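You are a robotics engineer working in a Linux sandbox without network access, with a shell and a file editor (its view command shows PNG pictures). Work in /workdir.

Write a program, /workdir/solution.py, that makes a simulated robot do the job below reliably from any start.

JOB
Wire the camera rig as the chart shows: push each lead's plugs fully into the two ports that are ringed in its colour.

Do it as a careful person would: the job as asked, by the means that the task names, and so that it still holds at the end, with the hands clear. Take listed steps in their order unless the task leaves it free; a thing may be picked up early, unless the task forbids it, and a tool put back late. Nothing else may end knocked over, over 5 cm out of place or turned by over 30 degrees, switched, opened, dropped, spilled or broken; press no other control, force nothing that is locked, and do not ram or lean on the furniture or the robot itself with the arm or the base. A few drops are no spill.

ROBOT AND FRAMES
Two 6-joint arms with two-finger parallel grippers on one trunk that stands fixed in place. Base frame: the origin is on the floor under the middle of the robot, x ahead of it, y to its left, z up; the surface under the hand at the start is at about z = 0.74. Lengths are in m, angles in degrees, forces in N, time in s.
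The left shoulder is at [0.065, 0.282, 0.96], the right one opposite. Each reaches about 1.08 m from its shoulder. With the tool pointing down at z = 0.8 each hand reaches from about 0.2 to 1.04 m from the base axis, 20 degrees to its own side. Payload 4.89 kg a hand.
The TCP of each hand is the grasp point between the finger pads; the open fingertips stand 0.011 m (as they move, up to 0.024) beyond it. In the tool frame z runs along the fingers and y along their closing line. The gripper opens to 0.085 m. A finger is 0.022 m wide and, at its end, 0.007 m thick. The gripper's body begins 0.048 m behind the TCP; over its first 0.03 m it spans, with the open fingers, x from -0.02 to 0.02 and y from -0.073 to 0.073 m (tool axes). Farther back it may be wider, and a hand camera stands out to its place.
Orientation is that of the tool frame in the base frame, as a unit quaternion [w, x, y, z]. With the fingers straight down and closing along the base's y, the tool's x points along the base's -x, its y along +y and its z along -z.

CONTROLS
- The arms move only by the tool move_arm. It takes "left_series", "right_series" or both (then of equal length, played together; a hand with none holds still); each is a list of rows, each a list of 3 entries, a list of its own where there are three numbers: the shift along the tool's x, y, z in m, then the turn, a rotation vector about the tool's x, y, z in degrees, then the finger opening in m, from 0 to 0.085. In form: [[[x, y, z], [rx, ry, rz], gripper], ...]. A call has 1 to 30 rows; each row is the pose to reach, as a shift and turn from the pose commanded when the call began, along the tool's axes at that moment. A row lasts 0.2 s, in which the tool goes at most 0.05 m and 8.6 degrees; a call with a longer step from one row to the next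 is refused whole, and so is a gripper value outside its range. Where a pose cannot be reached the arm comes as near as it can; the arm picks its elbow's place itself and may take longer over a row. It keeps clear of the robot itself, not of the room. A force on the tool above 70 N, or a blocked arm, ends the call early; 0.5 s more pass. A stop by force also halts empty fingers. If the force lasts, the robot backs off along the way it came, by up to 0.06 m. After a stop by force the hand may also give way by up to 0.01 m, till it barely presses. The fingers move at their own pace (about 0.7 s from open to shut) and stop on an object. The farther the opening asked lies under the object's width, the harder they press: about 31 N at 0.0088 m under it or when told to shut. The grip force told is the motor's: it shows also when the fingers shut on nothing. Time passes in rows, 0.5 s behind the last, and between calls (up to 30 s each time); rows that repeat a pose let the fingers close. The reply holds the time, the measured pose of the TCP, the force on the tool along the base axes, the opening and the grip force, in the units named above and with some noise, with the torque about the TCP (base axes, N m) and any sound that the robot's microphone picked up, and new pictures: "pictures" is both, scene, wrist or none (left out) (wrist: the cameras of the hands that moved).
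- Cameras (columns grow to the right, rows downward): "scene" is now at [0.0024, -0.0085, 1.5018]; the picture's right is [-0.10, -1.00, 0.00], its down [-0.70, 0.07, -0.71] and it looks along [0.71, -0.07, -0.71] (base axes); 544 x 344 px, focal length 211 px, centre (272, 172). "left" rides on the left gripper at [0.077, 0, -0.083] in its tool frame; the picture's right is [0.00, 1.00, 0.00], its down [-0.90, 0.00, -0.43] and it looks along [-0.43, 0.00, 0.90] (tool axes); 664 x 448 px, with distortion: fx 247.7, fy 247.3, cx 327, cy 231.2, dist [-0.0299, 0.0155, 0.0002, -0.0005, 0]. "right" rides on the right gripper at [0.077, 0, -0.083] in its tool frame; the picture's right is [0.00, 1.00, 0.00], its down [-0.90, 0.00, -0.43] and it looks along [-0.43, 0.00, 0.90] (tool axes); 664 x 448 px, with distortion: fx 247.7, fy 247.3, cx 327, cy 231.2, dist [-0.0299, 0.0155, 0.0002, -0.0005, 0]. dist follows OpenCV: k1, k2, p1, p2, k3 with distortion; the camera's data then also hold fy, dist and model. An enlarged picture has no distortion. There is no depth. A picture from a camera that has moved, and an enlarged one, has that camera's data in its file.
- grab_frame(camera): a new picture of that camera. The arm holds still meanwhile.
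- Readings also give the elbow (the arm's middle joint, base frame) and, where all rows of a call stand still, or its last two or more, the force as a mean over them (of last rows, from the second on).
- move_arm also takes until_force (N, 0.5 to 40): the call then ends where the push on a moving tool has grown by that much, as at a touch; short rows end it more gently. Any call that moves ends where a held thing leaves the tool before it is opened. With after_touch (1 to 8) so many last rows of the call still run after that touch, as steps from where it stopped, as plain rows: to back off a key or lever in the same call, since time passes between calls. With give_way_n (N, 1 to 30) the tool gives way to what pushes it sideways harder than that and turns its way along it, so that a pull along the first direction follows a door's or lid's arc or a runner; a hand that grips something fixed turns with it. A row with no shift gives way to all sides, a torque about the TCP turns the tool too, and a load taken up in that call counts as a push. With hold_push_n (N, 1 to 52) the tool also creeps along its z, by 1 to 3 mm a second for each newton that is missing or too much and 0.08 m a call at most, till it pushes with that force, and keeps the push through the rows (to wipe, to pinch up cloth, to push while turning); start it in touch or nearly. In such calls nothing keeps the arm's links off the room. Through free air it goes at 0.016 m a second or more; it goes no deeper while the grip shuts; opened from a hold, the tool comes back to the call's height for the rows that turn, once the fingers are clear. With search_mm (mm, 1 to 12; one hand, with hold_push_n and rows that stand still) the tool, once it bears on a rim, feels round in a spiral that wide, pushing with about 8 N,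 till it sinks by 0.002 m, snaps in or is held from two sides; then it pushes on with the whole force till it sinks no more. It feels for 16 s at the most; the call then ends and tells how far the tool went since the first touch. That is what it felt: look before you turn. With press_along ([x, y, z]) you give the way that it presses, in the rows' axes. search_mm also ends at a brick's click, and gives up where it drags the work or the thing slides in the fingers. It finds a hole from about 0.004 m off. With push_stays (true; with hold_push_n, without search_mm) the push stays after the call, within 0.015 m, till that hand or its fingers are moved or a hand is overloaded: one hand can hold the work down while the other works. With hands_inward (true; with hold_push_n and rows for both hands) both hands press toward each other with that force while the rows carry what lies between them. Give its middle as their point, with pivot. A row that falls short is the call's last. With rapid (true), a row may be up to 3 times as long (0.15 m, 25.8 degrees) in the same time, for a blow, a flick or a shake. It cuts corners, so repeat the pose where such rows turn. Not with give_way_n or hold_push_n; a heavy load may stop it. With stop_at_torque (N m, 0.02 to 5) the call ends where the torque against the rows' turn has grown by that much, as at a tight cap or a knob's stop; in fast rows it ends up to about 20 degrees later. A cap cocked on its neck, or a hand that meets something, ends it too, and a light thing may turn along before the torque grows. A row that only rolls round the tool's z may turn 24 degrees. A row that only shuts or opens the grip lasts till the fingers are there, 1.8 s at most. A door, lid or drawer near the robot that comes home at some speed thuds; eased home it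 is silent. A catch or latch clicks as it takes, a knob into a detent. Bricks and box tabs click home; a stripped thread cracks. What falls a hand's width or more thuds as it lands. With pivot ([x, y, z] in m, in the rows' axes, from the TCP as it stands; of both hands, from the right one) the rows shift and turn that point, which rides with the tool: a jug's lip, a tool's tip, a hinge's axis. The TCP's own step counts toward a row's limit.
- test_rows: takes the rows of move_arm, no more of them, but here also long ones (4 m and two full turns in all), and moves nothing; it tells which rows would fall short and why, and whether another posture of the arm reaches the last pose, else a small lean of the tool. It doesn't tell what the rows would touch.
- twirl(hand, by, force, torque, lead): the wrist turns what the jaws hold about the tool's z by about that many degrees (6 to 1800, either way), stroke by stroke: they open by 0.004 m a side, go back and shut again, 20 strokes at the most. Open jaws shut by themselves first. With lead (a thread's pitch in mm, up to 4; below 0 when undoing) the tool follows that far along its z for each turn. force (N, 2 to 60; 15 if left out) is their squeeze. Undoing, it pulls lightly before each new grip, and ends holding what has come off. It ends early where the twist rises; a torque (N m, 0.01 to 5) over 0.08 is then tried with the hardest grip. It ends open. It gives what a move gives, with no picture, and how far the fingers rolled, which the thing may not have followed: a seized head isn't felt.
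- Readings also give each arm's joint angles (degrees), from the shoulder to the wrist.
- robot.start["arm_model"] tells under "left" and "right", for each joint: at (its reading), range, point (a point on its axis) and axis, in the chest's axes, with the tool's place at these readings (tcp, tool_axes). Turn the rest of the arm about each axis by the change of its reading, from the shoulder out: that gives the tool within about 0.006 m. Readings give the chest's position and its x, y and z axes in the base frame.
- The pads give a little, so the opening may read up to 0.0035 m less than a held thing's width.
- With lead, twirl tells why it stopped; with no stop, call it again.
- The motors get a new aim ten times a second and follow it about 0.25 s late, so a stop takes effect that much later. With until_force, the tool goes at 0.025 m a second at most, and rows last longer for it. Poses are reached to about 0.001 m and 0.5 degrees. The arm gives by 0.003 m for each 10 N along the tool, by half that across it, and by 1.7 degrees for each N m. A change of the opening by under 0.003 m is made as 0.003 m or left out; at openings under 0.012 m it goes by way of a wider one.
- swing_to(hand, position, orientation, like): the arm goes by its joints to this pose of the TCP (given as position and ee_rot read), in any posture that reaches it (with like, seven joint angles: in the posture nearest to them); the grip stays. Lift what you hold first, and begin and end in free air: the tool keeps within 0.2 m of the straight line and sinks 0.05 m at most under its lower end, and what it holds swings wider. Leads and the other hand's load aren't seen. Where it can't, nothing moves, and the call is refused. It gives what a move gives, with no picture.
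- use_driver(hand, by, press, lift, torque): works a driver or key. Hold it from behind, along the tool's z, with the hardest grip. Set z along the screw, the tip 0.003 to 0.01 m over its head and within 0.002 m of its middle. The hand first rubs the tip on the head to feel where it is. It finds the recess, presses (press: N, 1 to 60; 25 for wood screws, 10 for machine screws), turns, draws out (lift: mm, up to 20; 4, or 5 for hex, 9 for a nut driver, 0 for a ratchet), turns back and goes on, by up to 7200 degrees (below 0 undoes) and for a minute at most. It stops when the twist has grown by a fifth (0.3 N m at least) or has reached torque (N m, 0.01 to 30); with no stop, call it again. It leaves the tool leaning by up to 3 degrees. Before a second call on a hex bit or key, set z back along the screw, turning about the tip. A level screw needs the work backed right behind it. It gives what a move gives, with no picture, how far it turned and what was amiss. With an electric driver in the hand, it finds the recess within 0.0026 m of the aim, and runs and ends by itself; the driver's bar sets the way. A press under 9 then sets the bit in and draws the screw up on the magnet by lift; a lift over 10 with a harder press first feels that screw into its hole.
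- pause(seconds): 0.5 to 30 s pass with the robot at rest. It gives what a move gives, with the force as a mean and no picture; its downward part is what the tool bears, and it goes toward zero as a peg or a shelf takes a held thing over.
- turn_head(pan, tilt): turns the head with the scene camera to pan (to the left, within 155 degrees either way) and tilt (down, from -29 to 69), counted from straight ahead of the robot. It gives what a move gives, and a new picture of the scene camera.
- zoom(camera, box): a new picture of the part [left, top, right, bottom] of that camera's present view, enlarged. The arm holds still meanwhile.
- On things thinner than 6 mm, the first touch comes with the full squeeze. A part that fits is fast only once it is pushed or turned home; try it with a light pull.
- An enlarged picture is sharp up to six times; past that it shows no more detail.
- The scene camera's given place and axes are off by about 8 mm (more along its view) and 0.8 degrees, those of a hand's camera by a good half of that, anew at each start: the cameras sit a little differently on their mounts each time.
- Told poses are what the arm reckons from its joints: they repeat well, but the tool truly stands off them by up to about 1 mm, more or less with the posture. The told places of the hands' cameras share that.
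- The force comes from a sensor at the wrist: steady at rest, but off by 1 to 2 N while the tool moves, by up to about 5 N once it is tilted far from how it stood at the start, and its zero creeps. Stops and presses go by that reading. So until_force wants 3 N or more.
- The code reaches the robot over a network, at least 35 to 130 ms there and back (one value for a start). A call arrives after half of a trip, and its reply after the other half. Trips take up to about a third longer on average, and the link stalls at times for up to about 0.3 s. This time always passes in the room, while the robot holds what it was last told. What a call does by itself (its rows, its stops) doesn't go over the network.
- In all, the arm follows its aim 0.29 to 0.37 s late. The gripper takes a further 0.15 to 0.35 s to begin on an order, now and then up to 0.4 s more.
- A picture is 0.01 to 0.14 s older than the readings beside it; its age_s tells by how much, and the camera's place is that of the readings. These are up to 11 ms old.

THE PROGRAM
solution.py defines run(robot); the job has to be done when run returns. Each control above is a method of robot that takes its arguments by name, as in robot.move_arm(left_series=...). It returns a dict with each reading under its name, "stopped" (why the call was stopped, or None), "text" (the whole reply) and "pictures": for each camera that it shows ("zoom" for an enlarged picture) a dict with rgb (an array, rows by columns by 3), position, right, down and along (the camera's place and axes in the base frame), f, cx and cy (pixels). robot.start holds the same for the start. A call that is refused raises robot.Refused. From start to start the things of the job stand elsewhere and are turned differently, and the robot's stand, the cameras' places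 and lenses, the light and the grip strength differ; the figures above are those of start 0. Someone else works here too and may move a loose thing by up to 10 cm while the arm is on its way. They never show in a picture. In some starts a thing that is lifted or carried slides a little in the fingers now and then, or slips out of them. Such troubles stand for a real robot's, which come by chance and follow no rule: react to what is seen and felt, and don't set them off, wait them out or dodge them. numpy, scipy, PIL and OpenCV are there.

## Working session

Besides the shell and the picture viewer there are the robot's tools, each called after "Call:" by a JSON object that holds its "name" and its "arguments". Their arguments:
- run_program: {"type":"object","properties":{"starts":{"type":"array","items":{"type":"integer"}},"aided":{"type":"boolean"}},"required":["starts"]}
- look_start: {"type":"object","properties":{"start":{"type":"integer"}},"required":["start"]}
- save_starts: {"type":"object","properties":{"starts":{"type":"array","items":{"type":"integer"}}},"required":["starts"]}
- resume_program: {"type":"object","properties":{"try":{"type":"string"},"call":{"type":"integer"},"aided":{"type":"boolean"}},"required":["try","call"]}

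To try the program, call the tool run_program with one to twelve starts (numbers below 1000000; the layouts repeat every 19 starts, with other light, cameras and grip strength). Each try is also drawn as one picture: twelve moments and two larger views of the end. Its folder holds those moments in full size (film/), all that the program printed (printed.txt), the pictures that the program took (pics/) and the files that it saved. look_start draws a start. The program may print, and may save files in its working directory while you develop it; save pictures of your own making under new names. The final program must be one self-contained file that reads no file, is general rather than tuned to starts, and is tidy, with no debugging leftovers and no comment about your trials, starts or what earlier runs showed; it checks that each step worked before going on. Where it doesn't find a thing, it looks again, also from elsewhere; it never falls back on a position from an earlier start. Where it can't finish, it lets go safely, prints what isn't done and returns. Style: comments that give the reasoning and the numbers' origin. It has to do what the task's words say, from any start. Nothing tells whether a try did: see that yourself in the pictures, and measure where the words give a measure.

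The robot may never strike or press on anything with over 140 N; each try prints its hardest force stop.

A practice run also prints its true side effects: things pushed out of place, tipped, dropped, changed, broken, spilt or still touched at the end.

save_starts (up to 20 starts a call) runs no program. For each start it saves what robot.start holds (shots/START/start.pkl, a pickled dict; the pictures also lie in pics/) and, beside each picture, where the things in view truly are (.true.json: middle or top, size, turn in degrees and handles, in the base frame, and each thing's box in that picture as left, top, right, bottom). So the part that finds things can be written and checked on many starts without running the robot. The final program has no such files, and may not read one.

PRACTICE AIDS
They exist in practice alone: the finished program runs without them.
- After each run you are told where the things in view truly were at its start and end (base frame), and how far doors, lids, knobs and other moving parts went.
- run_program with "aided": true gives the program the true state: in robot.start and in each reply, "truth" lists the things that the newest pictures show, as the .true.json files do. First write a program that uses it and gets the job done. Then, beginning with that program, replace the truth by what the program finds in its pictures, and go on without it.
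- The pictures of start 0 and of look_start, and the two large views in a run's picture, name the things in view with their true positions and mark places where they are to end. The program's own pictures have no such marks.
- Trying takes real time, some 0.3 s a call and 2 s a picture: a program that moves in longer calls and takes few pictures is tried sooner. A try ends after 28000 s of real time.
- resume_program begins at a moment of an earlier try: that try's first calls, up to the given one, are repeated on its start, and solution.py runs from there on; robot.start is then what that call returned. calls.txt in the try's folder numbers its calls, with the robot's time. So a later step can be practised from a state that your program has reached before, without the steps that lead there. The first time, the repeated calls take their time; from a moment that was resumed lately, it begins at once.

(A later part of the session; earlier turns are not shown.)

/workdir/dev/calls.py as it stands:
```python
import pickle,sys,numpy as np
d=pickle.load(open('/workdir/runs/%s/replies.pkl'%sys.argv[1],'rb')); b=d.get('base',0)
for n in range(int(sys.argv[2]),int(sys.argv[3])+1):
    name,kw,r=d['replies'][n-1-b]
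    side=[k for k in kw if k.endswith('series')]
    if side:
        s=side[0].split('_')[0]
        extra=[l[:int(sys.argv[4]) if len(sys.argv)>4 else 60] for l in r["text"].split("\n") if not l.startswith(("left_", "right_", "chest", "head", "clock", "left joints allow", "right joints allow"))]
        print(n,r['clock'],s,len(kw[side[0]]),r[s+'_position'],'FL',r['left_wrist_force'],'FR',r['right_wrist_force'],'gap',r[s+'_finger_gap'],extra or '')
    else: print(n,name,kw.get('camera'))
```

```bash
cd /workdir && cat runs/040_start2048/log.txt | cut -c1-200 | sed -n 150,330p
```

```text
 346.0 #243 lying blue left mid [0.733  0.3943 0.751 ] rig [ 50. 334.] tail -41 pitch -2 roll 4 share 1.00
 346.0 #243 any grasp (0, 14, np.float64(0.0)) least depth 0.00
 348.6 #245 lying2 blue mid [0.7336 0.3937 0.7501] rig [ 51. 334.] tail -40 pitch -1 roll 2 share 0.99
 348.6 #245 any grasp (0, 14, np.float64(0.0)) least depth 0.00
 348.6 #245 spot mid [0.6426 0.4004 0.7502] rig [-40. 340.] tail -35 pitch -0 roll 0 15
 353.9 #248    call left 5 stopped in row 5 (left hand): the force on the tool changed by as much [] F [ 0.4 -0.2  0.6] gap 0.0232
 353.9 #248 descent short -1.1 miss [ 0.2  0.5 -1.1] z 4.0 [ 0.4 -0.2  0.6]
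 362.2 #253    call left 6 stopped in row 6 (left hand): the force on the tool changed by as much [] F [ 0.9 -0.2  1.2] gap 0.016
 362.2 #253 put down short 3.9
 366.9 #258 lying blue left mid [0.6714 0.3858 0.753 ] rig [-12. 325.] tail -25 pitch -1 roll 1 share 1.00
 366.9 #258 ready grasp tilt 45 back 21.0 spare 5.4 depth 0.00
 369.6 #260 lying2 blue mid [0.6721 0.3862 0.7503] rig [-11. 326.] tail -26 pitch -2 roll 1 share 0.98
 369.6 #260 ready grasp tilt 45 back 21.0 spare 5.4 depth 0.00
 374.6 #263 descent short -2.1 miss [-0.2  0.3 -2.1] z 3.8 [-1.4 -0.5  2.8]
 378.6 #267 find 9.2 [-1. -0.  0.]
 378.6 #267 register [11] 11 rig mm/deg [0.57 0.21 0.06] nudges [ 0.   0.2 -0.2 -0.3  0.6  0.8]
 396.6 #273 register [4, 3] 7 rig mm/deg [ 0.28 -0.29 -0.06] nudges [-0.4  0.3  0.8 -0.1 -0.  -0.   1.   0.8 -0.2 -0.8  0.5 -0.1]
 396.6 #273 sight ('blue', 'hub') share 1.00 moved in hand [ 0.1 -0.3 -0.1] [ 0.   2.7 -0. ] y -0.3 spare 4.6
 399.9 #275   push left 10.2 off [0.03 1.07] F [0. 0. 0.] turn 0.13 
 401.2 #276   push left 7.5 off [-0.37 -0.65] F [-1.   1.1  3.2] turn 0.40 
 402.5 #277   push left 6.2 off [-0.67 -0.23] F [-0.7  0.4  8.8] turn 0.62 
 403.9 #278   push left 4.0 off [-0.37  0.18] F [-2.5 -1.6 14.1] turn 0.25 
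 405.2 #279    call left 3  ['heard: snap'] F [ 1.2 -1.  11.4] gap 0.016
 405.2 #279   push left -0.1 off [-0.2  -0.02] F [-0.4  1.3 11.6] turn 0.16 snap
 409.3 #282 DONE ('blue', 'hub')
 413.8 #286 lying yellow left mid [0.7125 0.3559 0.7511] rig [ 30. 296.] tail -40 pitch -3 roll 0 share 1.00
 413.8 #286 ready grasp tilt 40 back 21.0 spare 4.9 depth 0.00
 416.5 #288 lying2 yellow mid [0.7127 0.3551 0.7508] rig [ 30. 295.] tail -39 pitch -0 roll 0 share 0.96
 416.5 #288 any grasp (0, 14, np.float64(0.0)) least depth 0.00
 416.5 #288 spot mid [0.6424 0.3604 0.7502] rig [-40. 300.] tail -35 pitch -0 roll 0 15
 422.4 #291    call left 5 stopped in row 5 (left hand): the force on the tool changed by as much [] F [0.5 0.  0.7] gap 0.0195
 422.4 #291 descent short -1.9 miss [-0.2  0.2 -1.9] z 4.2 [0.5 0.  0.7]
 430.7 #296    call left 6 stopped in row 6 (left hand): the force on the tool changed by as much [] F [ 0.7 -0.3  1.3] gap 0.012
 430.7 #296 put down short 4.5
 435.3 #301 lying yellow left mid [0.6466 0.3533 0.7524] rig [-36. 293.] tail -30 pitch 0 roll 0 share 1.00
 435.3 #301 ready grasp tilt 50 back 20.0 spare 5.1 depth 0.00
 438.2 #303 lying2 yellow mid [0.6472 0.3527 0.7507] rig [-35. 292.] tail -30 pitch 0 roll 0 share 1.00
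 438.2 #303 ready grasp tilt 50 back 20.0 spare 5.1 depth 0.00
 443.0 #306    call left 5 stopped in row 5 (left hand): the force on the tool changed by as much [] F [-0.2 -0.9  1.2] gap 0.0184
 443.0 #306 descent short -2.2 miss [ 0.3  0.5 -2.2] z 3.8 [-0.2 -0.9  1.2]
 447.1 #310 find 9.1 [0. 0. 0.]
 447.1 #310 register [11] 11 rig mm/deg [0.24 0.5  0.03] nudges [-0.   0.  -0.  -0.6  0.6  0.9]
 451.3 #311    call left 15  ['heard: pop'] F [ 1.4 -1.6 -0.6] gap 0.012
 466.9 #316 register [7, 6] 13 rig mm/deg [-0.37 -0.4  -0.02] nudges [-0.5  0.3  0.9  0.7  0.3  0.8  1.1  0.5 -0.  -0.5  0.7  0.2]
 466.9 #316 sight ('yellow', 'hub') share 0.98 moved in hand [ -0.8  -0.4 -18.2] [-0.   1.4 -0. ] y -0.4 spare -13.5
 466.9 #316 SETBACK the hub's yellow plug as the plug is held, the hand cannot bring it to the port
 478.2 #319    call left 6 stopped in row 6 (left hand): the force on the tool changed by as much [] F [ 0.  -0.8  1.7] gap 0.0115
 478.2 #319 put down short 3.1
 486.1 #324 find 9.6 [0. 0. 0.]
 486.1 #324 register [12] 12 rig mm/deg [-0.17  0.57  0.02] nudges [-0.   0.1 -0.1  0.3  0.5  0.7]
 489.0 #327 lying yellow left mid [0.6501 0.3522 0.7575] rig [-32. 291.] tail -23 pitch -2 roll 0 share 1.00
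 489.0 #327 ready grasp tilt 50 back 20.0 spare 5.1 depth 0.00
 491.7 #329 lying2 yellow mid [0.651  0.3516 0.7544] rig [-31. 291.] tail -23 pitch -19 roll 0 share 0.96
 491.7 #329 ready grasp tilt 50 back 20.0 spare 5.1 depth 0.00
 496.6 #332 descent short -3.2 miss [-0.2 -0.7 -3.2] z 8.7 [0.1 0.1 0.5]
 500.5 #336 find 9.1 [ 0. -1.  0.]
 500.5 #336 register [11] 11 rig mm/deg [ 0.48  0.6  -0.  ] nudges [ 0.   0.2 -0.2 -0.6  0.7  0.9]
 520.1 #342 register [6, 6] 12 rig mm/deg [-0.31 -0.29  0.01] nudges [-0.5  0.8  0.8  0.6  0.1  0.7  1.2  0.9 -0.2 -0.8  0.9  0.3]
 520.1 #342 sight ('yellow', 'hub') share 0.97 moved in hand [-0.  -0.4  0.3] [ 0.   2.2 -0. ] y -0.4 spare 4.5
 523.3 #344   push left 16.5 off [-0.05  0.34] F [0. 0. 0.] turn 0.22 
 524.7 #345   push left 12.5 off [-0.23  0.51] F [ 0.3 -0.1  0.6] turn 0.53 
 526.0 #346   push left 9.8 off [-0.55 -0.46] F [-2.9  0.9  4.2] turn 0.22 
 527.4 #347   push left 6.2 off [-0.19 -0.43] F [-1.9  0.5  4.8] turn 0.09 
 528.7 #348   push left 5.0 off [-0.6  -0.13] F [-1.2 -1.4 10.3] turn 0.53 
 530.0 #349   push left 3.7 off [-0.42 -0.15] F [-0.7 -1.2 15.6] turn 0.41 
 531.4 #350    call left 3  ['heard: snap'] F [-1.8 -0.3 14.6] gap 0.012
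 531.4 #350   push left -0.3 off [-0.17 -0.33] F [-3.2  1.3 14.9] turn 0.20 snap
 535.4 #353 DONE ('yellow', 'hub')
 541.1 #357 lying orange right mid [ 0.7174 -0.2421  0.7524] rig [  38. -302.] tail 40 pitch -1 roll 0 share 1.00
 541.1 #357 any grasp (0, 14, np.float64(0.0)) least depth 0.00
 543.6 #359 lying2 orange mid [ 0.7185 -0.2426  0.7512] rig [  39. -303.] tail 40 pitch -1 roll 0 share 1.00
 543.6 #359 any grasp (0, 14, np.float64(0.0)) least depth 0.00
 543.6 #359 spot mid [ 0.6391 -0.1996  0.7502] rig [ -40. -260.] tail 31 pitch -0 roll 0 15
 548.7 #362 descent short -2.1 miss [ 0.2 -0.3 -2.1] z 4.3 [-0.4  0.3  0.2]
 557.0 #367    call right 6 stopped in row 6 (right hand): the force on the tool changed by as muc [] F [0.8 1.  0.6] gap 0.012
 557.0 #367 put down short 5.3
 561.6 #372 lying orange right mid [ 0.64   -0.2005  0.7516] rig [ -39. -261.] tail 26 pitch -3 roll 0 share 1.00
 561.6 #372 ready grasp tilt 50 back 20.0 spare 5.1 depth 0.00
 564.3 #374 lying2 orange mid [ 0.6407 -0.2004  0.7505] rig [ -39. -261.] tail 27 pitch -1 roll 0 share 0.99
 564.3 #374 ready grasp tilt 50 back 20.0 spare 5.1 depth 0.00
 569.0 #377 descent short -1.7 miss [ 0.2  0.5 -1.7] z 4.2 [-1.   0.3  1. ]
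 572.8 #381 find 8.3 [0. 0. 0.]
 572.8 #381 register [9] 9 rig mm/deg [-0.12  0.19 -0.04] nudges [-0.  -0.5  0.4  0.3  0.1  0.2]
 591.7 #387 register [8, 7] 15 rig mm/deg [-0.01 -0.05  0.02] nudges [-0.5 -0.  -0.   0.1  0.1  0.6  0.2 -0.2 -0.5  0.8  0.3  0.2]
 591.7 #387 sight ('orange', 'hub') share 1.00 moved in hand [ 0.1  0.2 -0.1] [-0.   1.5  0. ] y 0.2 spare 5.1
 595.0 #389   push left 15.8 off [-0.39  0.02] F [0. 0. 0.] turn 0.40 
 596.4 #390   push left 12.0 off [-0.52  0.28] F [-0.8  0.7  0.7] turn 0.33 
 597.7 #391   push left 10.1 off [-0.69  0.31] F [-2.2  2.6  4.7] turn 0.24 
 599.1 #392   push left 6.3 off [-0.37  0.14] F [-2.5  0.   5.6] turn 0.11 
 600.4 #393   push left 5.0 off [-0.34  0.31] F [-3.7 -1.1 10.6] turn 0.24 
 601.8 #394   push left 4.1 off [-0.75  0.02] F [-2.1  0.6 15.8] turn 0.75 
 603.1 #395    call right 3  ['heard: snap'] F [-1.   0.1 17.8] gap 0.012
 603.1 #395   push left -0.1 off [-0.44  0.27] F [-0.6  2.4 16.8] turn 0.16 snap
 607.1 #398 DONE ('orange', 'hub')
 612.9 #402 lying purple left mid [0.6879 0.2978 0.7502] rig [  6. 237.] tail -33 pitch -7 roll 0 share 0.99
 612.9 #402 ready grasp tilt 50 back 20.0 spare 5.1 depth 0.00
 615.5 #404 lying2 purple mid [0.6873 0.2977 0.7504] rig [  5. 237.] tail -33 pitch -6 roll 0 share 0.99
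 615.5 #404 ready grasp tilt 50 back 19.0 spare 4.1 depth 0.00
 620.5 #407 descent short -2.3 miss [ 0.4  0.5 -2.3] z 4.0 [ 0.  -0.5  1.5]
 624.3 #411 find 8.1 [0. 0. 0.]
 624.3 #411 register [10] 10 rig mm/deg [0.26 0.35 0.03] nudges [-0.   0.2 -0.2 -0.4  0.5  0.7]
 645.6 #417 register [5, 8] 13 rig mm/deg [-0.26 -0.5  -0.01] nudges [-0.   0.8  0.6  0.8 -0.3  0.8  0.8  0.8 -0.6 -0.9  1.1 -0. ]
 645.6 #417 sight ('purple', 'hub') share 0.94 moved in hand [ 1.  -0.2 -0.6] [ 0.   3.6 -0. ] y -0.2 spare 3.0
 649.0 #419   push left 11.7 off [-0.39 -0.59] F [0. 0. 0.] turn 0.23 
 650.3 #420   push left 8.0 off [-0.09  0.11] F [-0.8 -0.3  2.1] turn 0.23 
 651.7 #421   push left 6.7 off [-0.17  0.16] F [0.1 0.2 6. ] turn 0.27 
 653.0 #422   push left 4.9 off [-0.14  0.26] F [-0.7  0.6  9.9] turn 0.47 
 654.3 #423   push left 3.7 off [0.03 0.18] F [-1.2  1.7 15.2] turn 0.27 
 655.7 #424    call left 3  ['heard: snap'] F [ 0.2 -0.3 15.1] gap 0.012
 655.7 #424   push left -0.3 off [-0.18  0.05] F [-1.6  1.4 15.1] turn 0.11 snap
 659.7 #427 DONE ('purple', 'hub')
 665.6 #431 lying red right mid [ 0.7024 -0.1786  0.7478] rig [  23. -239.] tail 34 pitch -8 roll 0 share 1.00
 665.6 #431 ready grasp tilt 45 back 21.0 spare 5.4 depth 0.00
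 668.3 #433 lying2 red mid [ 0.7017 -0.1794  0.7496] rig [  22. -239.] tail 34 pitch -6 roll 0 share 0.98
 668.3 #433 ready grasp tilt 45 back 20.0 spare 4.4 depth 0.00
 673.1 #436 descent short -1.4 miss [-0.2 -0.3 -1.4] z 4.1 [-0.9  0.6  1.6]
 677.1 #440 find 8.4 [0. 0. 0.]
 677.1 #440 register [8] 8 rig mm/deg [-0.01  0.28 -0.02] nudges [-0.   0.3 -0.2  0.7  0.3  0.4]
 691.9 #446 register [3, 3] 6 rig mm/deg [ 0.14 -0.18 -0.06] nudges [-0.2  0.4  0.2 -0.1 -0.1  0.1 -0.2 -0.4 -0.2  0.3 -0.1 -0.2]
 691.9 #446 sight ('red', 'hub') share 1.00 moved in hand [ 1.8  0.3 -0.3] [-0.   4.3  0. ] y 0.3 spare 3.2
 695.2 #448   push left 11.5 off [ 0.48 -0.07] F [0. 0. 0.] turn 0.16 
 696.8 #449   push left 8.7 off [-0.09 -0.1 ] F [ 0.5 -0.5  2.5] turn 0.23 
 698.1 #450   push left 6.9 off [-0.15 -0.17] F [ 0.6 -0.6  7.3] turn 0.58 
 699.7 #451   push left 5.3 off [-0.09 -0.03] F [-0.3 -0.7 11.1] turn 0.24 
 701.0 #452    call right 3  ['heard: snap'] F [ 0.  -3.7 11.7] gap 0.012
 701.0 #452   push left 0.5 off [0.16 0.23] F [ 0.4 -0.3 10.6] turn 0.21 snap
 705.2 #455 DONE ('red', 'hub')
 710.4 #458 find 8.5 [0. 0. 0.]
 710.4 #458 register [8] 8 rig mm/deg [-0.44  0.12  0.09] nudges [-0.  -0.3  0.1  0.4  0.   0.1]
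 713.3 #460 find 8.1 [0. 0. 0.]
 713.3 #460 register [8] 8 rig mm/deg [ 0.43 -0.15  0.01] nudges [-0.  -0.2  0.1  0.1  0.   0. ]
 718.2 #463 find 8.2 [-1. -0.  0.]
 718.2 #463 register [8] 8 rig mm/deg [0.66 0.08 0.  ] nudges [ 0.   0.3 -0.1  0.5  0.1  0.3]
 721.2 #465 find 8.7 [ 0. -1.  0.]
 721.2 #465 register [10] 10 rig mm/deg [ 0.52  1.14 -0.05] nudges [ 0.   0.6 -0.2 -0.5  0.3  0.8]
 721.2 #465 standing ('yellow', 'hub') out -0.1 share 3.76 of 4
 721.2 #465 standing ('blue', 'device') out 6.8 share 0.15 of 4
 721.2 #465 standing ('orange', 'hub') out -0.1 share 3.86 of 4
 721.2 #465 standing ('orange', 'device') out -0.2 share 3.53 of 4
 721.2 #465 standing ('red', 'hub') out -0.3 share 3.73 of 4
 721.2 #465 standing ('red', 'device') out -0.3 share 2.59 of 4
 721.2 #465 standing ('blue', 'hub') out 3.0 share 3.31 of 4
 721.2 #465 standing ('purple', 'hub') out -0.2 share 3.68 of 4
 721.2 #465 standing ('purple', 'device') out -0.2 share 2.56 of 4
 721.2 #465 standing ('yellow', 'device') out 0.7 share 1.77 of 4
 721.2 #465 standing ('green', 'hub') out 0.0 share 3.59 of 4
 721.2 #465 standing ('green', 'device') out -0.3 share 2.61 of 4
 729.3 #468 find 8.2 [-1. -0.  0.]
 729.3 #468 register [8] 8 rig mm/deg [ 0.16 -0.28  0.03] nudges [ 0.   0.6 -0.3  0.4  0.1  0.3]
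 733.6 #470 find 5.1 [1. 0. 0.]
 733.6 #470 register [5] 5 rig mm/deg [-0.21 -0.09 -0.03] nudges [ 0.   0.3 -0.1  0.3  0.1  0.4]
 739.0 #473 find 8.1 [-1.  1.  0.]
 739.0 #473 register [8] 8 rig mm/deg [ 0.45 -0.39  0.  ] nudges [ 0.   0.1 -0.1  0.7  0.   0. ]
 743.4 #475 find 6.1 [ 1. -2.  0.]
 743.4 #475 register [6] 6 rig mm/deg [-0.08  1.57 -0.01] nudges [ 0.   0.8 -0.2 -0.9  0.2  0.6]
 743.4 #475 standing ('blue', 'device') out 3.4 share 0.32 of 8
 743.4 #475 standing ('blue', 'hub') out 2.9 share 5.50 of 8
 749.1 #478 find 8.6 [-1. -0.  0.]
 749.1 #478 register [8] 8 rig mm/deg [0.06 0.16 0.05] nudges [-0.  -0.   0.   0.4  0.   0.1]
 752.2 #480 find 8.1 [1. 0. 0.]
 752.2 #480 register [8] 8 rig mm/deg [-0.43 -0.16  0.02] nudges [ 0.  -0.4  0.1  0.2 -0.  -0.1]
 757.1 #483 find 8.2 [-1. -0.  0.]
 757.1 #483 register [9] 9 rig mm/deg [0.69 0.02 0.01] nudges [ 0.   0.6 -0.2  0.3  0.1  0.4]
 760.0 #485 find 8.7 [ 0. -1.  0.]
 760.0 #485 register [10] 10 rig mm/deg [ 0.46  1.08 -0.05] nudges [ 0.   0.7 -0.2 -0.2  0.3  0.8]
 760.0 #485 standing ('blue', 'device') out -7.1 share 0.11 of 4
 765.5 #488 find 8.2 [-1. -0.  0.]
 765.5 #488 register [8] 8 rig mm/deg [ 0.24 -0.19  0.01] nudges [ 0.  -0.   0.   0.4  0.2  0.4]
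 769.9 #490 find 5.0 [0. 0. 0.]
 769.9 #490 register [5] 5 rig mm/deg [ 0.43 -0.46 -0.02] nudges [-0.   0.  -0.   0.3  0.   0.1]
 775.4 #493 find 8.2 [-0.  1.  0.]
 775.4 #493 register [8] 8 rig mm/deg [-0.07  0.05  0.01] nudges [-0.  -0.   0.   0.9 -0.  -0. ]
 779.8 #495 find 6.1 [ 0. -2.  0.]
 779.8 #495 register [6] 6 rig mm/deg [ 0.57  1.62 -0.01] nudges [ 0.   0.8 -0.2 -1.1  0.2  0.7]
 779.8 #495 standing ('blue', 'device') out 3.9 share 0.28 of 8
 785.5 #499 lying blue left mid [0.6792 0.2094 0.7881] rig [ -3. 149.] tail -76 pitch -40 roll 47 share 0.79
 785.5 #499 ready grasp tilt 50 back 20.0 spare 4.9 depth 0.00
 788.9 #501 lying2 blue mid [0.6815 0.2043 0.782 ] rig [ -1. 144.] tail -89 pitch -70 roll 8 share 0.88
 788.9 #501 ready grasp tilt 50 back 20.0 spare 4.9 depth 0.00
 794.5 #504 descent short -3.1 miss [-0.2  0.6 -3.1] z 34.5 [0.7 1.2 0.2]
 799.5 #508 SETBACK the device's blue plug the fingers shut to 20 mm, which is not the plug's size
```

```bash
cd /workdir && sed -n 258,326p src/d_job.py; cat src/e_run.py
```

```text
    def any_grasp(self, hand, plug, pose, clutter, depth=Grasp.FREE):
        """The best free grasp that merely lifts the plug; or None."""
        grasps = [Grasp(plug, pose, tilt, back, flipped) for tilt in (0, 20, -20, 40, -40)
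                  for back in np.arange(0.004, 0.025, 0.002) for flipped in (False, True)]
        rated = [(clutter.depth(grasp.fingertips()), grasp) for grasp in grasps]
        rated.sort(key=lambda r: r[0] / 0.0001 + abs(r[1].tilt) / 40 + abs(r[1].back - BODY / 2) / 0.006
                   + r[1].tool.R[0, 0])
        grasp = next((grasp for met, grasp in rated if met <= depth and self.possible(hand, grasp)), None)
        note("any grasp", grasp and (grasp.tilt, round(grasp.back * 1000), round(clutter.depth(grasp.fingertips()) * 1000, 2)), "least depth %.2f" % (min(r[0] for r in rated) * 1000))  #DEV
        return grasp

    # ------------------------------------------------------------ picking up and putting down

    def pick(self, plug, key):
        """Get a plug of the colour into a hand, held ready for the port; gives that hand."""
        for turns_left in (3, 2, 1, 0):
            hand, wide, view, pose = self.loose_plug(plug)
            clutter = Clutter(view, plug, pose, self.rig.table(), 0.05)
            grasp = (self.ready_grasp(hand, plug, key, pose, clutter, turns_left > 0)
                     or self.any_grasp(hand, plug, pose, clutter, np.inf)
                     or Grasp(plug, pose, 0, BODY / 2, flipped=pose.R[0, 2] > 0))
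            pose = self.look_closer(hand, plug, view, pose, grasp)
            clutter = Clutter(view, plug, pose, self.rig.table(), 0.05)
            grasp = self.ready_grasp(hand, plug, key, pose, clutter, turns_left > 0)
            if grasp:
                self.take(hand, plug, grasp)
                self.lay_by = pose
                return hand
            # It lies out of reach, turned the wrong way or against something: move it first.
            grasp = self.any_grasp(hand, plug, pose, clutter, Grasp.FREE if turns_left % 2 else np.inf)
            if grasp:
                self.lay_by = self.free_spot(hand, plug, wide, pose, grasp.held)
                self.take(hand, plug, grasp)
                self.put_down(hand)
            else:
                self.rake(hand, plug, pose, clutter)
        raise Setback("the plug does not come to lie so that it can be taken")

    def look_closer(self, hand, plug, view, pose, grasp):
        """A second look, from close by, gives the height and shows if the plug is still there."""
        poses = [grasp.tool.shifted(up * UP - back * grasp.tool.R[:, 2])
                 for back, up in ((0.06, 0), (0.04, 0.015), (0.02, 0.03), (0, 0.04), (0, 0.07), (0, 0.1), (0, 0.02))]
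        wide = grasp.opening + 0.02
        hand.go(next((p for p in poses if hand.room_for(p, wide) > 0.008), poses[-1]), wide)
        middle = pose.place(-UP * BODY / 2)
        near = hand.look(around(middle, np.array([0.035, 0.035, 0.003])))
        pose, share = plug.fit_lying([view, near], middle, self.rig.table())
        note("lying2", plug.colour, describe(self, pose), "share %.2f" % share)  #DEV
        if share < 0.45:
            raise Setback("the plug does not lie as it was seen")
        return pose

    def take(self, hand, plug, grasp):
        self.failed.append(grasp)           # till it has worked
        hand.send([hand.aim], grasp.opening)
        hand.go(grasp.tool.shifted(UP * 0.016))
        # The plug's height is seen only to 2 mm or so, so the fingers feel for what it lies on.
        # A touch that comes too soon may be the sensor's noise, and counts only if it comes twice.
        for _ in range(2):
            short = hand.lower(grasp.tool.shifted(-UP * 0.003)) - 0.003
            if short < 0.002:
                break
        note("descent short %.1f" % (short * 1000), "miss", ((hand.pose.p - grasp.tool.p) * 1000).round(1), "z %.1f" % ((hand.pose.p[2] - grasp.tool.p[2] + grasp.fingertips()[:, 2].min() - self.rig.table()) * 1000), hand.force)  #DEV
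        if short > 0.0035:
            hand.follow([hand.aim.shifted(UP * 0.03)])
            raise Setback("the fingers met something over the plug")
        hand.send([hand.aim.shifted(UP * 0.0012)])
        hand.send([hand.aim], 0)
        # The gap tells which sides are gripped, and whether a cord is caught too.

    # ------------------------------------------------------------ checking

    def inspect(self, keys):
        """Look at these ports. Gives how far each plug stands out, or None if there is none.

        Cords hide a part of each plug, so the views of two places of each hand are fitted
        together, and those of two more places each if some plug still seems amiss.
        """
        views, outs = [], dict.fromkeys(keys)
        for places in (((0, 50), (45, 45)), ((-25, 40), (80, 50))):
            amiss = [key for key, out in outs.items() if not self.is_home(out)]
            for hand in self.hands if amiss else ():
                hand.other.park()
                target = self.rig.pose.place([0.06, hand.sign * 0.03, 0.02])
                points = np.concatenate([around(ring + UP * 0.02, 0.025) for ring in self.rig.rings()])
                for yaw, lean in places:
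                    pose = hand.viewpoint(target, -hand.sign * yaw, lean, 0.28)
                    if hand.room_for(pose, FULLY_OPEN) > 0.03:
                        hand.go(pose, FULLY_OPEN)
                        view = hand.look(points)
                        if self.rig.find(view):
                            views.append(view)
            for key in amiss:
                out, share = self.plugs[key[0]].fit_standing(views, self.rig.home(key))
                note("standing", key, "out %.1f share %.2f of %d" % (out * 1000, share, len(views)))  #DEV
                # A plug that is there shows about half of its outline, an empty ring next to none.
                outs[key] = out if share > 0.15 * len(views) else None
        if keys and len(views) < 2:
            raise Setback("the rig's rings are not to be seen")
        return outs

    @staticmethod
    def is_home(out):
        """How far a plug stands out is seen to 0.6 mm at worst."""
        return out is not None and out < 0.0007

    def press_home(self, key, out):
        """Take a plug that stands out of its port by so much, and push it in."""
        plug = self.plugs[key[0]]
        self.rig.plugged.remove(key)
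        lying = [plug.frame(np.zeros(3), np.eye(3)[0], across) for across in np.eye(3)[1:]]
        seats = ((hand, self.seat(hand, plug, key, Grasp(plug, pose, tilt, 0.021).held))
                 for tilt in (50, 60, 70) for pose in lying for hand in self.hands)
        hand, seat = next((pair for pair in seats if pair[1]), (None, None))
        self.rig.plugged.add(key)
        if seat is None:
            raise Setback("no hand can get at the plug")
        tool, back = seat.shifted(UP * out), -0.05 * seat.R[:, 2]
        hand.go(tool.shifted(back), plug.width + 0.012)
        reached = hand.follow([tool], speed=0.05, until_force=6)
        if reached:
            hand.send([hand.aim], 0)
            hand.plug, hand.trail, hand.held = plug, [], seat.inverse() @ self.rig.home(key)
            self.push(hand, seat)           # past its catch a plug does not snap, so sight decides
        hand.let_go(plug.width + 0.012, back)
        if not reached:
            raise Setback("the fingers met something on their way to the plug")

    # ------------------------------------------------------------ the whole job

    def order(self):
        """The ports in the order in which they are wired.

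        Devices go from the inside out on each side, so that no cord is dragged over a lead that
        is still to come. On the hub the flat plugs go first: they fit only two ways round, so the
        hand may have to come from the side, over ports that are still empty. The inner one leads,
        while no other cord hides it from the side, and the round ones follow from that end.
        """
        across = {key: port[1] for key, port in self.rig.ports.items()}
        devices = [key for key in across if key[1] == "device"]
        flat = [key for key in across if key[1] == "hub" and self.plugs[key[0]].flat]
        others = [key for key in across if key not in devices + flat]
        return (sorted(devices, key=lambda key: (across[key] < 0, abs(across[key]))),
                sorted(flat, key=lambda key: abs(across[key]))
                + sorted(others, key=lambda key: abs(across[key] - across[flat[0]])))

    def wire(self, key):
        """One try at a port. A plug that stands there already is pushed on, not fetched."""
        if self.in_doubt:
            self.withdraw()
            self.find_rig(self.hands[0])
        out = self.inspect([key])[key] if key in self.rig.plugged else None
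        if out is None:
            self.rig.plugged.discard(key)
            if key in self.balked:
                self.balked.remove(key)
                self.lift_cord(key)
            hand = self.pick(self.plugs[key[0]], key)
            self.find_rig(hand.other)
            self.insert(hand, key)
        elif not self.is_home(out):
            self.press_home(key, out)
        self.done.add(key)
        note("DONE", key); snapshot(self)  #DEV

    def attempt(self, what, tries, step, *arguments):
        """Try a step so many times, with empty hands each time; gives its result, or None."""
        for _ in range(tries):
            try:
                return step(*arguments)
            except Setback as setback:
                print(f"{what}: {setback}")
                note("SETBACK", what, setback)  #DEV
                self.in_doubt = True
                self.free_hands()
                if self.rig: snapshot(self)  #DEV
        return None

    def free_hands(self):
        """Put down what a hand holds; if that fails, let it go where it is."""
        for hand in self.hands:
            try:
                if hand.plug:
                    self.put_down(hand)
            except Setback as setback:
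                note("SETBACK in put_down", setback)  #DEV
                hand.let_go(hand.gap + 0.012, UP * 0.03)

    def work(self):
        """Do the job; gives what is not done."""
        if not self.attempt("the survey", 3, self.survey):
            return ["the rig could not be surveyed, so nothing is wired"]
        snapshot(self)  #DEV
        wanted = []
        for row in self.order():
            wanted += row
            # A port that fails is left for a while, since a plug may lie under another lead.
            for tries in (4, 3, 2, 2):
                for key in wanted:
                    if key not in self.done:
                        self.attempt(name(key), tries, self.wire, key)
                # A cord that is caught can draw a plug out again, so all of them are looked at.
                outs = self.attempt("the check", 2, self.inspect, self.rig.plugged)
                if outs:
                    self.done = {key for key, out in outs.items() if self.is_home(out)}
                if self.done.issuperset(wanted):
                    break
        return ([f"{name(key)} is not home" for key in self.rig.ports if key not in self.done]
                + ["the plugs could not be checked by sight"] * (outs is None))

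    def withdraw(self):
        """Take both hands clear of the work."""
        self.free_hands()
        for hand in self.hands * 2 if self.room else ():    # one may have to go before the other
            hand.park()


def name(key):
    return f"the {key[1]}'s {key[0]} plug"


def run(robot):
    job = Job(robot)
    try:
        undone = job.work()
    finally:
        job.withdraw()
    print("Not done: " + "; ".join(undone) + "." if undone else "All twelve plugs are home.")
```

```bash
cd /workdir && cat src/c_motion.py
```

```text
# ---------------------------------------------------------------- arms and room

class Arm:
    """Reach and bulk of one arm, elbow up and wrist as at the start, from the robot's model."""

    def __init__(self, side, reading):
        model = reading["arm_model"][side]
        points = np.array(model["point"]) + reading["chest position"]
        across, roll = np.array(model["axis"])[[1, 6]]
        wrist = points[6] + roll * ((points[5] - points[6]) @ roll)
        self.base = points[0]
        self.upper = np.linalg.norm(np.cross(points[3] - points[1], across))
        self.fore = np.linalg.norm(np.cross(points[4] - points[3], across))
        self.offset = (wrist - self.base) @ across
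        self.link = np.linalg.norm(wrist - points[5])
        self.hand = np.linalg.norm(np.add(model["tcp"], reading["chest position"]) - wrist)
        # A nearly straight arm follows badly, so the elbow keeps a bend of 18 degrees.
        self.span = abs(self.upper + self.fore * np.exp(1j * np.radians(18)))

    def balls(self, tool, gap):
        """Balls (x, y, z, radius) that fill hand, wrist and forearm; None if out of reach."""
        wrist = tool.p - self.hand * tool.R[:, 2]
        out = wrist - self.base
        azimuth = np.arctan2(out[1], out[0]) - np.arcsin(self.offset / max(np.hypot(*out[:2]), 0.2))
        ahead = np.array([np.cos(azimuth), np.sin(azimuth), 0])
        across = np.array([-ahead[1], ahead[0], 0])
        link = np.cross(tool.R[:, 2], across)
        # The wrist keeps 20 degrees off its dead centre, and the last joint as far off its stop.
        if np.linalg.norm(link) < 0.34 or unit(link) @ tool.R[:, 0] > 0.9:
            return None
        knuckle = wrist - self.link * unit(link)
        end = knuckle - self.offset * across
        span = np.linalg.norm(end - self.base)
        if not 0.25 < span < self.span:
            return None
        rise = (np.arctan2(end[2] - self.base[2], (end - self.base) @ ahead)
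                + np.arccos((self.upper ** 2 + span ** 2 - self.fore ** 2) / (2 * self.upper * span)))
        elbow = self.base + self.upper * (np.cos(rise) * ahead + np.sin(rise) * UP)
        joints = [wrist + 0.02 * unit(link), knuckle, (knuckle + end) / 2, end,
                  *(end + share * (elbow - end) for share in (0.2, 0.4, 0.6))]
        # The gripper, as the task gives it and as the other hand's camera shows it.
        half, tip = gap / 2, PAD_Z - 0.0125 * (gap / FULLY_OPEN) ** 2
        pad = [[edge * (PAD_X - size), half + size, tip - up, size]
               for edge in (-1, 1) for up, size in ((0.004, 0.004), (0.015, 0.005), (0.027, 0.0065))]
        finger = np.array([*pad, [0, half + 0.012, tip - 0.045, 0.016],
                           [0, half / 2 + 0.030, -0.045, 0.020], [0, 0.052, -0.065, 0.021]])
        body = [[0, 0, -0.075, 0.030], [0, 0, -0.125, 0.042], [0, 0, -0.18, 0.045]]
        camera = [[0.08, 0, -0.098, 0.018], [0.05, 0, -0.115, 0.014]]
        block = [[-0.041, y, z, 0.016] for y in (-0.006, 0.006) for z in (-0.098, -0.113)]   # opposite it
        gripper = np.r_[finger, finger * [1, -1, 1, 1], body, camera, block]
        return np.r_[np.c_[tool.place(gripper[:, :3]), gripper[:, 3]],
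                     np.c_[joints, np.full(len(joints), 0.052)]]


class Room:
    """What the arms have to keep off: table, rig, standing plugs, chart and walls."""

    def __init__(self, rig):
        self.rig = rig
        self.frame = rig.pose           # chart and table stay where they are if the rig is moved
        self.sides = {}                 # by hand: a point of the table's side edge, and its normal

    def see_side(self, view, side):
        """Find the table's edge on that side, and take it for a wall unless the floor shows there."""
        sign = 1 if side == "left" else -1
        along, out = np.arange(-0.15, 0.12, 0.01), np.arange(0.3, 1.0, 0.004)
        cells = np.stack(np.meshgrid(along, sign * out, [-HUB_HEIGHT], indexing="ij"), -1)[:, :, 0]
        pixels = view.project(self.frame.place(cells))
        mat, light = sample(view.mask("mat"), pixels) > 0.5, sample(view.hsv, pixels)[..., 2]
        mat = cv2.morphologyEx(mat.astype(np.uint8), cv2.MORPH_OPEN, np.ones((1, 5)))
        ends = np.array([(x, out[row > 0][-1]) for x, row in zip(along, mat) if row.any()])
        if len(ends) >= 8:
            slope, end = theilslopes(ends[:, 1], ends[:, 0])[:2]
            normal = unit(np.array([-np.clip(slope, -0.15, 0.15), sign, 0]))
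            beyond = light[(out > end + 0.04) & view.shows(pixels)]
            note("side", side, end, len(beyond), np.median(beyond) / np.median(light[mat > 0]))  #DEV
            # The floor is darker than the mat, and a wall lighter.
            if len(beyond) < 20 or np.median(beyond) > 0.9 * np.median(light[mat > 0]):
                self.sides[side] = self.frame.place([0, sign * end, 0]), self.frame.R @ normal

    def clearance(self, balls, others=None):
        """The least distance of the balls from the room, and from other balls."""
        points = balls[:, :3]
        standing = [self.rig.ports[key] + [[-0.008, -0.009, 0], [0.008, 0.009, BODY + BOOT + 0.005]]
                    for key in self.rig.plugged]
        boxes = np.array([*RIG_BOXES, *standing])
        on_rig = box_distance(self.rig.pose.local(points)[:, None], boxes[:, 0], boxes[:, 1]).min(1)
        level = self.frame.local(points) + HUB_HEIGHT * UP
        upright = level - np.outer(CHART_LEAN * level[:, 2], [1, 0, 0])
        chart = 0.95 * box_distance(upright, [CHART_FOOT, -0.28, -1], [1, 0.28, CHART_HEIGHT])
        walls = [(point - points) @ normal + 0.01 for point, normal in self.sides.values()]
        least = np.min(np.min([level[:, 2], on_rig, chart, *walls], 0) - balls[:, 3])
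        if others is None:
            return least
        apart = np.linalg.norm(points[:, None] - others[:, :3], axis=2) - balls[:, 3:] - others[:, 3]
        return min(least, apart.min() - 0.02)


def spread(path, shift, angle):
    """Poses along a path of straight legs, no more than `shift` and `angle` apart."""
    poses = [path[0]]
    for start, end in zip(path, path[1:]):
        count = max(1, int(np.ceil(np.max(np.divide(start.gap_to(end), (shift, angle))))))
        step = start.step_to(end)
        poses += [start @ Pose.of(step * (n + 1) / count) for n in range(count)]
    return poses


class Hand:
    """One hand: its readings, its camera, and the moves that take it round the room."""

    MARGIN = 0.012      # kept from the room on the way; the aim is cut short by less at corners

    def __init__(self, robot, side):
        self.robot, self.side = robot, side
        self.sign = 1 if side == "left" else -1
        self.arm = Arm(side, robot.start)
        self.read(robot.start)
        self.aim = self.pose                # rows count from the commanded pose, so it is kept
        self.opening = min(self.gap, FULLY_OPEN)
        self.mount = self.pose.inverse() @ camera_pose(robot.start["pictures"][side])
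        self.mount_error = Pose()
        self.gains = colour_gains(robot.start["pictures"][side])
        self.plug = self.held = None        # what it holds, and that plug's pose in the tool frame
        self.trail = []                     # the way by which that plug came to the rig
        self.stopped = self.cut_short = False       # the last move: by a force, or for any reason
        self.room = self.other = None

    def read(self, reply):
        w, x, y, z = reply[self.side + "_ee_rot"]
        self.pose = Pose(reply[self.side + "_position"], Rotation.from_quat([x, y, z, w]).as_matrix())
        self.force = np.array(reply[self.side + "_wrist_force"])
        self.gap = reply[self.side + "_finger_gap"]

    def send(self, poses, opening=None, **options):
        """One call with these poses as its rows."""
        self.opening = self.opening if opening is None else float(opening)
        steps = [self.aim.step_to(pose) for pose in poses]
        rows = [[step[:3].tolist(), np.degrees(step[3:]).tolist(), self.opening] for step in steps]
        try:
            reply = self.robot.move_arm(**{self.side + "_series": rows}, **options)
        except self.robot.Refused as refusal:
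            raise Setback(f"a move was refused: {refusal}") from None
        self.read(reply)
        self.other.read(reply)
        self.stopped = bool(reply["stopped"])
        self.cut_short = self.stopped or "out of reach" in reply["text"]
        if "on the row's line" in reply["text"]:
            line = spread([self.aim, *poses], 0.0002, 1)
            self.aim = min(line, key=lambda pose: np.linalg.norm(pose.p - self.pose.p))
        else:
            self.aim = self.pose if self.cut_short else poses[-1]
        told(self, reply, poses)  #DEV
        return reply

    def follow(self, path, opening=None, speed=0.23, **options):
        """Go along the path with an even start and stop. True if the move ran to its end."""
        ticks = 4                           # a row is made of up to this many fine steps
        fine = spread([self.aim, *path], speed * 0.2 / ticks, min(8.2, speed * 100) / ticks)
        ramp = [1, 2, 3] if speed < 0.1 else [2]
        while len(fine) > 1:
            count = min(len(fine) - 1, ticks * 20)
            sizes = []
            while sum(sizes) < count:
                ends = [ramp[n] for n in (len(sizes),) if n < len(ramp)]
                left = count - sum(sizes)
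                ends += [size for n, size in enumerate(ramp) if left <= sum(ramp[:n + 1])]
                sizes.append(min(left, ticks, *ends))
            rows = [fine[n] for n in np.cumsum(sizes)]
            self.send(rows + rows[-1:] * (count == len(fine) - 1), opening, **options)
            if self.cut_short:
                return False
            fine = fine[count:]
        # The kept aim drifts off the commanded pose by about 1 mm a move. At rest in free air the
        # hand's pose tells where that is, to about as much, so the two are averaged.
        if "until_force" not in options:
            self.aim = self.aim.toward(self.pose, 0.5)
        return True

    def room_for(self, tool, gap):
        """How far the bare arm would keep off the room in that pose; -1 if it is out of reach."""
        balls = self.arm.balls(tool, gap)
        return -1 if balls is None else self.room.clearance(balls)

    def clearance(self, tool, gap):
        """The same with what the hand holds, and off the other arm too."""
        balls = self.arm.balls(tool, gap)
        if balls is None:
            return -1
        if self.plug:
            along = np.outer([self.plug.tip - 0.003, -0.006, -0.014, -0.022, -0.033], UP)
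            load = np.c_[(tool @ self.held).place(along), [0.004, 0.008, 0.008, 0.008, 0.004]]
            balls = np.r_[balls, load]
        return self.room.clearance(balls, self.other.arm.balls(self.other.pose, self.other.gap))

    def routes(self, goal):
        """Ways to the goal: straight, then ever higher, then round by the robot's side."""
        start = self.aim
        yield [goal]
        for back, rises in ((0, (0, 0.015, 0.03, 0.05, 0.08, 0.12)), (0.08, (0.03, 0.1)), (0.2, (0.1,))):
            for rise, share in itertools.product(rises, (0.35, 0)):
                level = max(start.p[2], goal.p[2]) + rise
                first, last = start.toward(goal, share), start.toward(goal, 0.7 if back else 1)
                yield [pose.shifted([-back, 0, level - pose.p[2]]) for pose in (first, last)] + [goal]

    def route(self, goal, gap):
        """The first route that keeps the margin, or as much of it as its ends do."""
        at_start, at_goal = self.clearance(self.aim, gap), self.clearance(goal, gap)
        if at_goal < 0:
            return None

        def clear(pose, gain):
            allowed = min(at_end - 0.001 + gain * np.linalg.norm(pose.p - end.p)
                          for at_end, end in ((at_start, self.aim), (at_goal, goal)))
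            return self.clearance(pose, gap) >= min(self.MARGIN, allowed)

        return next((path for gain in (0.2, 0) for path in self.routes(goal)
                     if all(clear(pose, gain) for pose in spread([self.aim, *path], 0.015, 5))), None)

    def move(self, path, opening=None, **options):
        """Follow the path, and check that the hand still has its plug. True if it got there.

        With a plug it goes slowly, so that the cord does not fling the lead's other plug.
        """
        arrived = self.follow(path, opening, 0.09 if self.plug else 0.23, **options)
        self.check_grip()
        return arrived

    def lost_plug(self):
        return self.plug and self.gap < self.plug.thickness - 0.003

    def check_grip(self):
        if self.lost_plug():
            self.plug = None
            raise Setback("the plug slipped from the fingers")

    def go(self, goal, opening=None, **options):
        """Go to the goal by a clear route; the other hand makes way if it has to."""
        if np.all(np.less(self.aim.gap_to(goal), (0.002, 1))):
            return
        for first in (True, False):
            path = self.route(goal, max(self.gap, self.opening, opening or 0))
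            if path and self.move(path, opening, **options):
                return
            if path and self.stopped:
                raise Setback("something held the hand back on its way")
            if not (first and not self.other.plug and self.other.park()):
                raise Setback("the hand has no clear way")

    def lower(self, goal):
        """Go down to the goal, or to a touch; gives how far above the goal the hand stands.

        What the arm now stands off its aim sideways is taken out on the way.
        """
        miss = (self.pose.p - self.aim.p) * [1, 1, 0]
        self.follow([goal.shifted(-miss)], speed=0.05, until_force=4)
        return self.pose.p[2] - goal.p[2]

    def ease_off(self):
        """Take the push off, by aiming for where the hand stands."""
        self.send([self.aim.toward(self.pose, 0.5), self.pose, self.pose])

    def let_go(self, opening, away):
        """Open the fingers where they are, then move away by that shift."""
        self.send([self.aim], opening)
        self.plug = None
        self.follow([self.aim.shifted(away)])

    def home(self):
        """A pose high up and to the hand's own side, from which its camera sees the rig."""
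        return Pose([0.49, self.room.frame.p[1] + self.sign * 0.22, 1.03], tool_axes(-self.sign * 35, 28))

    def park(self):
        """Go home if the hand is not there and the way is clear. True if it went."""
        path = self.aim.gap_to(self.home())[0] > 0.01 and self.route(self.home(), FULLY_OPEN)
        return bool(path) and self.follow(path, FULLY_OPEN)

    def viewpoint(self, target, yaw, lean, distance):
        """The tool pose from which the camera sees the target 8 degrees off its picture's middle,
        on the side away from the fingers."""
        axes = tool_axes(yaw, lean)
        sight = axes @ self.mount.R @ turn([1, 0, 0], 8)[:, 2]
        return Pose(target - distance * sight - axes @ self.mount.p, axes)

    def look(self, points=None):
        """An enlarged picture that takes in the points; without points, the whole picture."""
        lens = self.robot.start["pictures"][self.side]
        size = np.array(lens["rgb"].shape[1::-1])
        low, high = np.zeros(2), size
        if points is not None:
            seen = (self.pose @ self.mount @ self.mount_error).local(points)
            uv = seen[:, :2] / np.maximum(seen[:, 2:], 0.01) * lens["f"] + [lens["cx"], lens["cy"]]
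            half = size / 2 * np.clip(np.max(np.ptp(uv, axis=0) / size), 1 / 6, 1)  # sharp up to 6 times
            middle = np.clip((uv.min(0) + uv.max(0)) / 2, half, size - half)
            low, high = middle - half, middle + half
        reply = self.robot.zoom(camera=self.side, box=[int(round(v)) for v in (*low, *high)])
        return View(reply["pictures"]["zoom"], self.side, self.gains, self.mount_error)
```

```bash
cd /workdir && python3 dev/calls.py 040_start2048 298 317 420; python3 dev/seq.py 040_start2048 284 330; cat dev/seq.py
```

```text
298 433.4 left 3 [0.6426, 0.3603, 0.799] FL [0.4, -0.2, 0.0] FR [0.5, -1.0, 0.1] gap 0.0203 
299 435.3 left 6 [0.6635, 0.3705, 0.9139] FL [0.4, 0.2, -0.1] FR [0.6, -1.0, 0.2] gap 0.0851 
300 zoom left
301 zoom left
302 438.2 left 9 [0.6744, 0.337, 0.8142] FL [-0.2, -1.1, 0.6] FR [0.7, -1.2, 0.2] gap 0.0397 
303 zoom left
304 439.8 left 1 [0.6743, 0.337, 0.8141] FL [-0.1, -1.1, 0.4] FR [0.3, -1.3, 0.5] gap 0.0184 
305 441.1 left 3 [0.6617, 0.3438, 0.7859] FL [0.5, -0.9, 0.2] FR [0.6, -1.2, 0.3] gap 0.0184 
306 443.0 left 5 [0.6619, 0.3447, 0.7675] FL [-0.2, -0.9, 1.2] FR [0.8, -1.3, 0.4] gap 0.0184 ["stopped in row 5 (left hand): the force on the tool changed by as much as was asked; the commanded pose now lies on the row's line, as far along as the tool got"]
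307 444.0 left 1 [0.6618, 0.3446, 0.7688] FL [0.0, -1.1, 0.5] FR [0.4, -1.1, 0.3] gap 0.0184 
308 445.5 left 1 [0.6618, 0.3446, 0.7689] FL [0.1, -1.1, 0.5] FR [0.4, -1.2, 0.3] gap 0.012 
309 447.1 left 4 [0.6617, 0.3447, 0.7885] FL [0.0, -1.0, -0.2] FR [0.6, -1.1, 0.7] gap 0.012 
310 zoom right
311 451.3 left 15 [0.6245, 0.3449, 0.8936] FL [1.4, -1.6, -0.6] FR [0.9, -1.2, 0.6] gap 0.012 ['heard: pop']
312 462.8 left 18 [0.6236, 0.0831, 0.8927] FL [1.2, -1.4, -0.3] FR [0.7, -1.3, 0.6] gap 0.012 
313 464.9 left 7 [0.6629, 0.0833, 0.8425] FL [1.4, -1.8, -0.1] FR [0.8, -1.1, 0.5] gap 0.012 
314 466.9 right 6 [0.6232, -0.059, 0.9391] FL [1.2, -1.5, -0.3] FR [0.9, -1.7, 0.1] gap 0.0848 
315 zoom right
316 zoom left
317 472.5 left 22 [0.625, 0.3451, 0.8933] FL [1.3, -2.2, -0.6] FR [1.0, -1.8, 0.5] gap 0.012 
import glob,cv2,sys,numpy as np
fs=sorted(glob.glob('/workdir/runs/%s/pics/*zoom.png'%sys.argv[1]),key=lambda f:int(f.split('/')[-1].split('_')[0]))
a,b=int(sys.argv[2]),int(sys.argv[3]); fs=fs[a:b or None]
ims=[cv2.resize(cv2.imread(f),(400,270),interpolation=cv2.INTER_AREA) for f in fs]
while len(ims)%4: ims.append(ims[0]*0)
cv2.imwrite('/workdir/dev/m1.png',np.vstack([np.hstack(ims[i:i+4]) for i in range(0,len(ims),4)]))Traceback (most recent call last):
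  File "/workdir/dev/seq.py", line 6, in <module>
    cv2.imwrite('/workdir/dev/m1.png',np.vstack([np.hstack(ims[i:i+4]) for i in range(0,len(ims),4)]))
                                      ~~~~~~~~~^^^^^^^^^^^^^^^^^^^^^^^^^^^^^^^^^^^^^^^^^^^^^^^^^^^^^^
    return _nx.concatenate(arrs, 0, dtype=dtype, casting=casting)
           ~~~~~~~~~~~~~~~^^^^^^^^^^^^^^^^^^^^^^^^^^^^^^^^^^^^^^^
ValueError: need at least one array to concatenate
```

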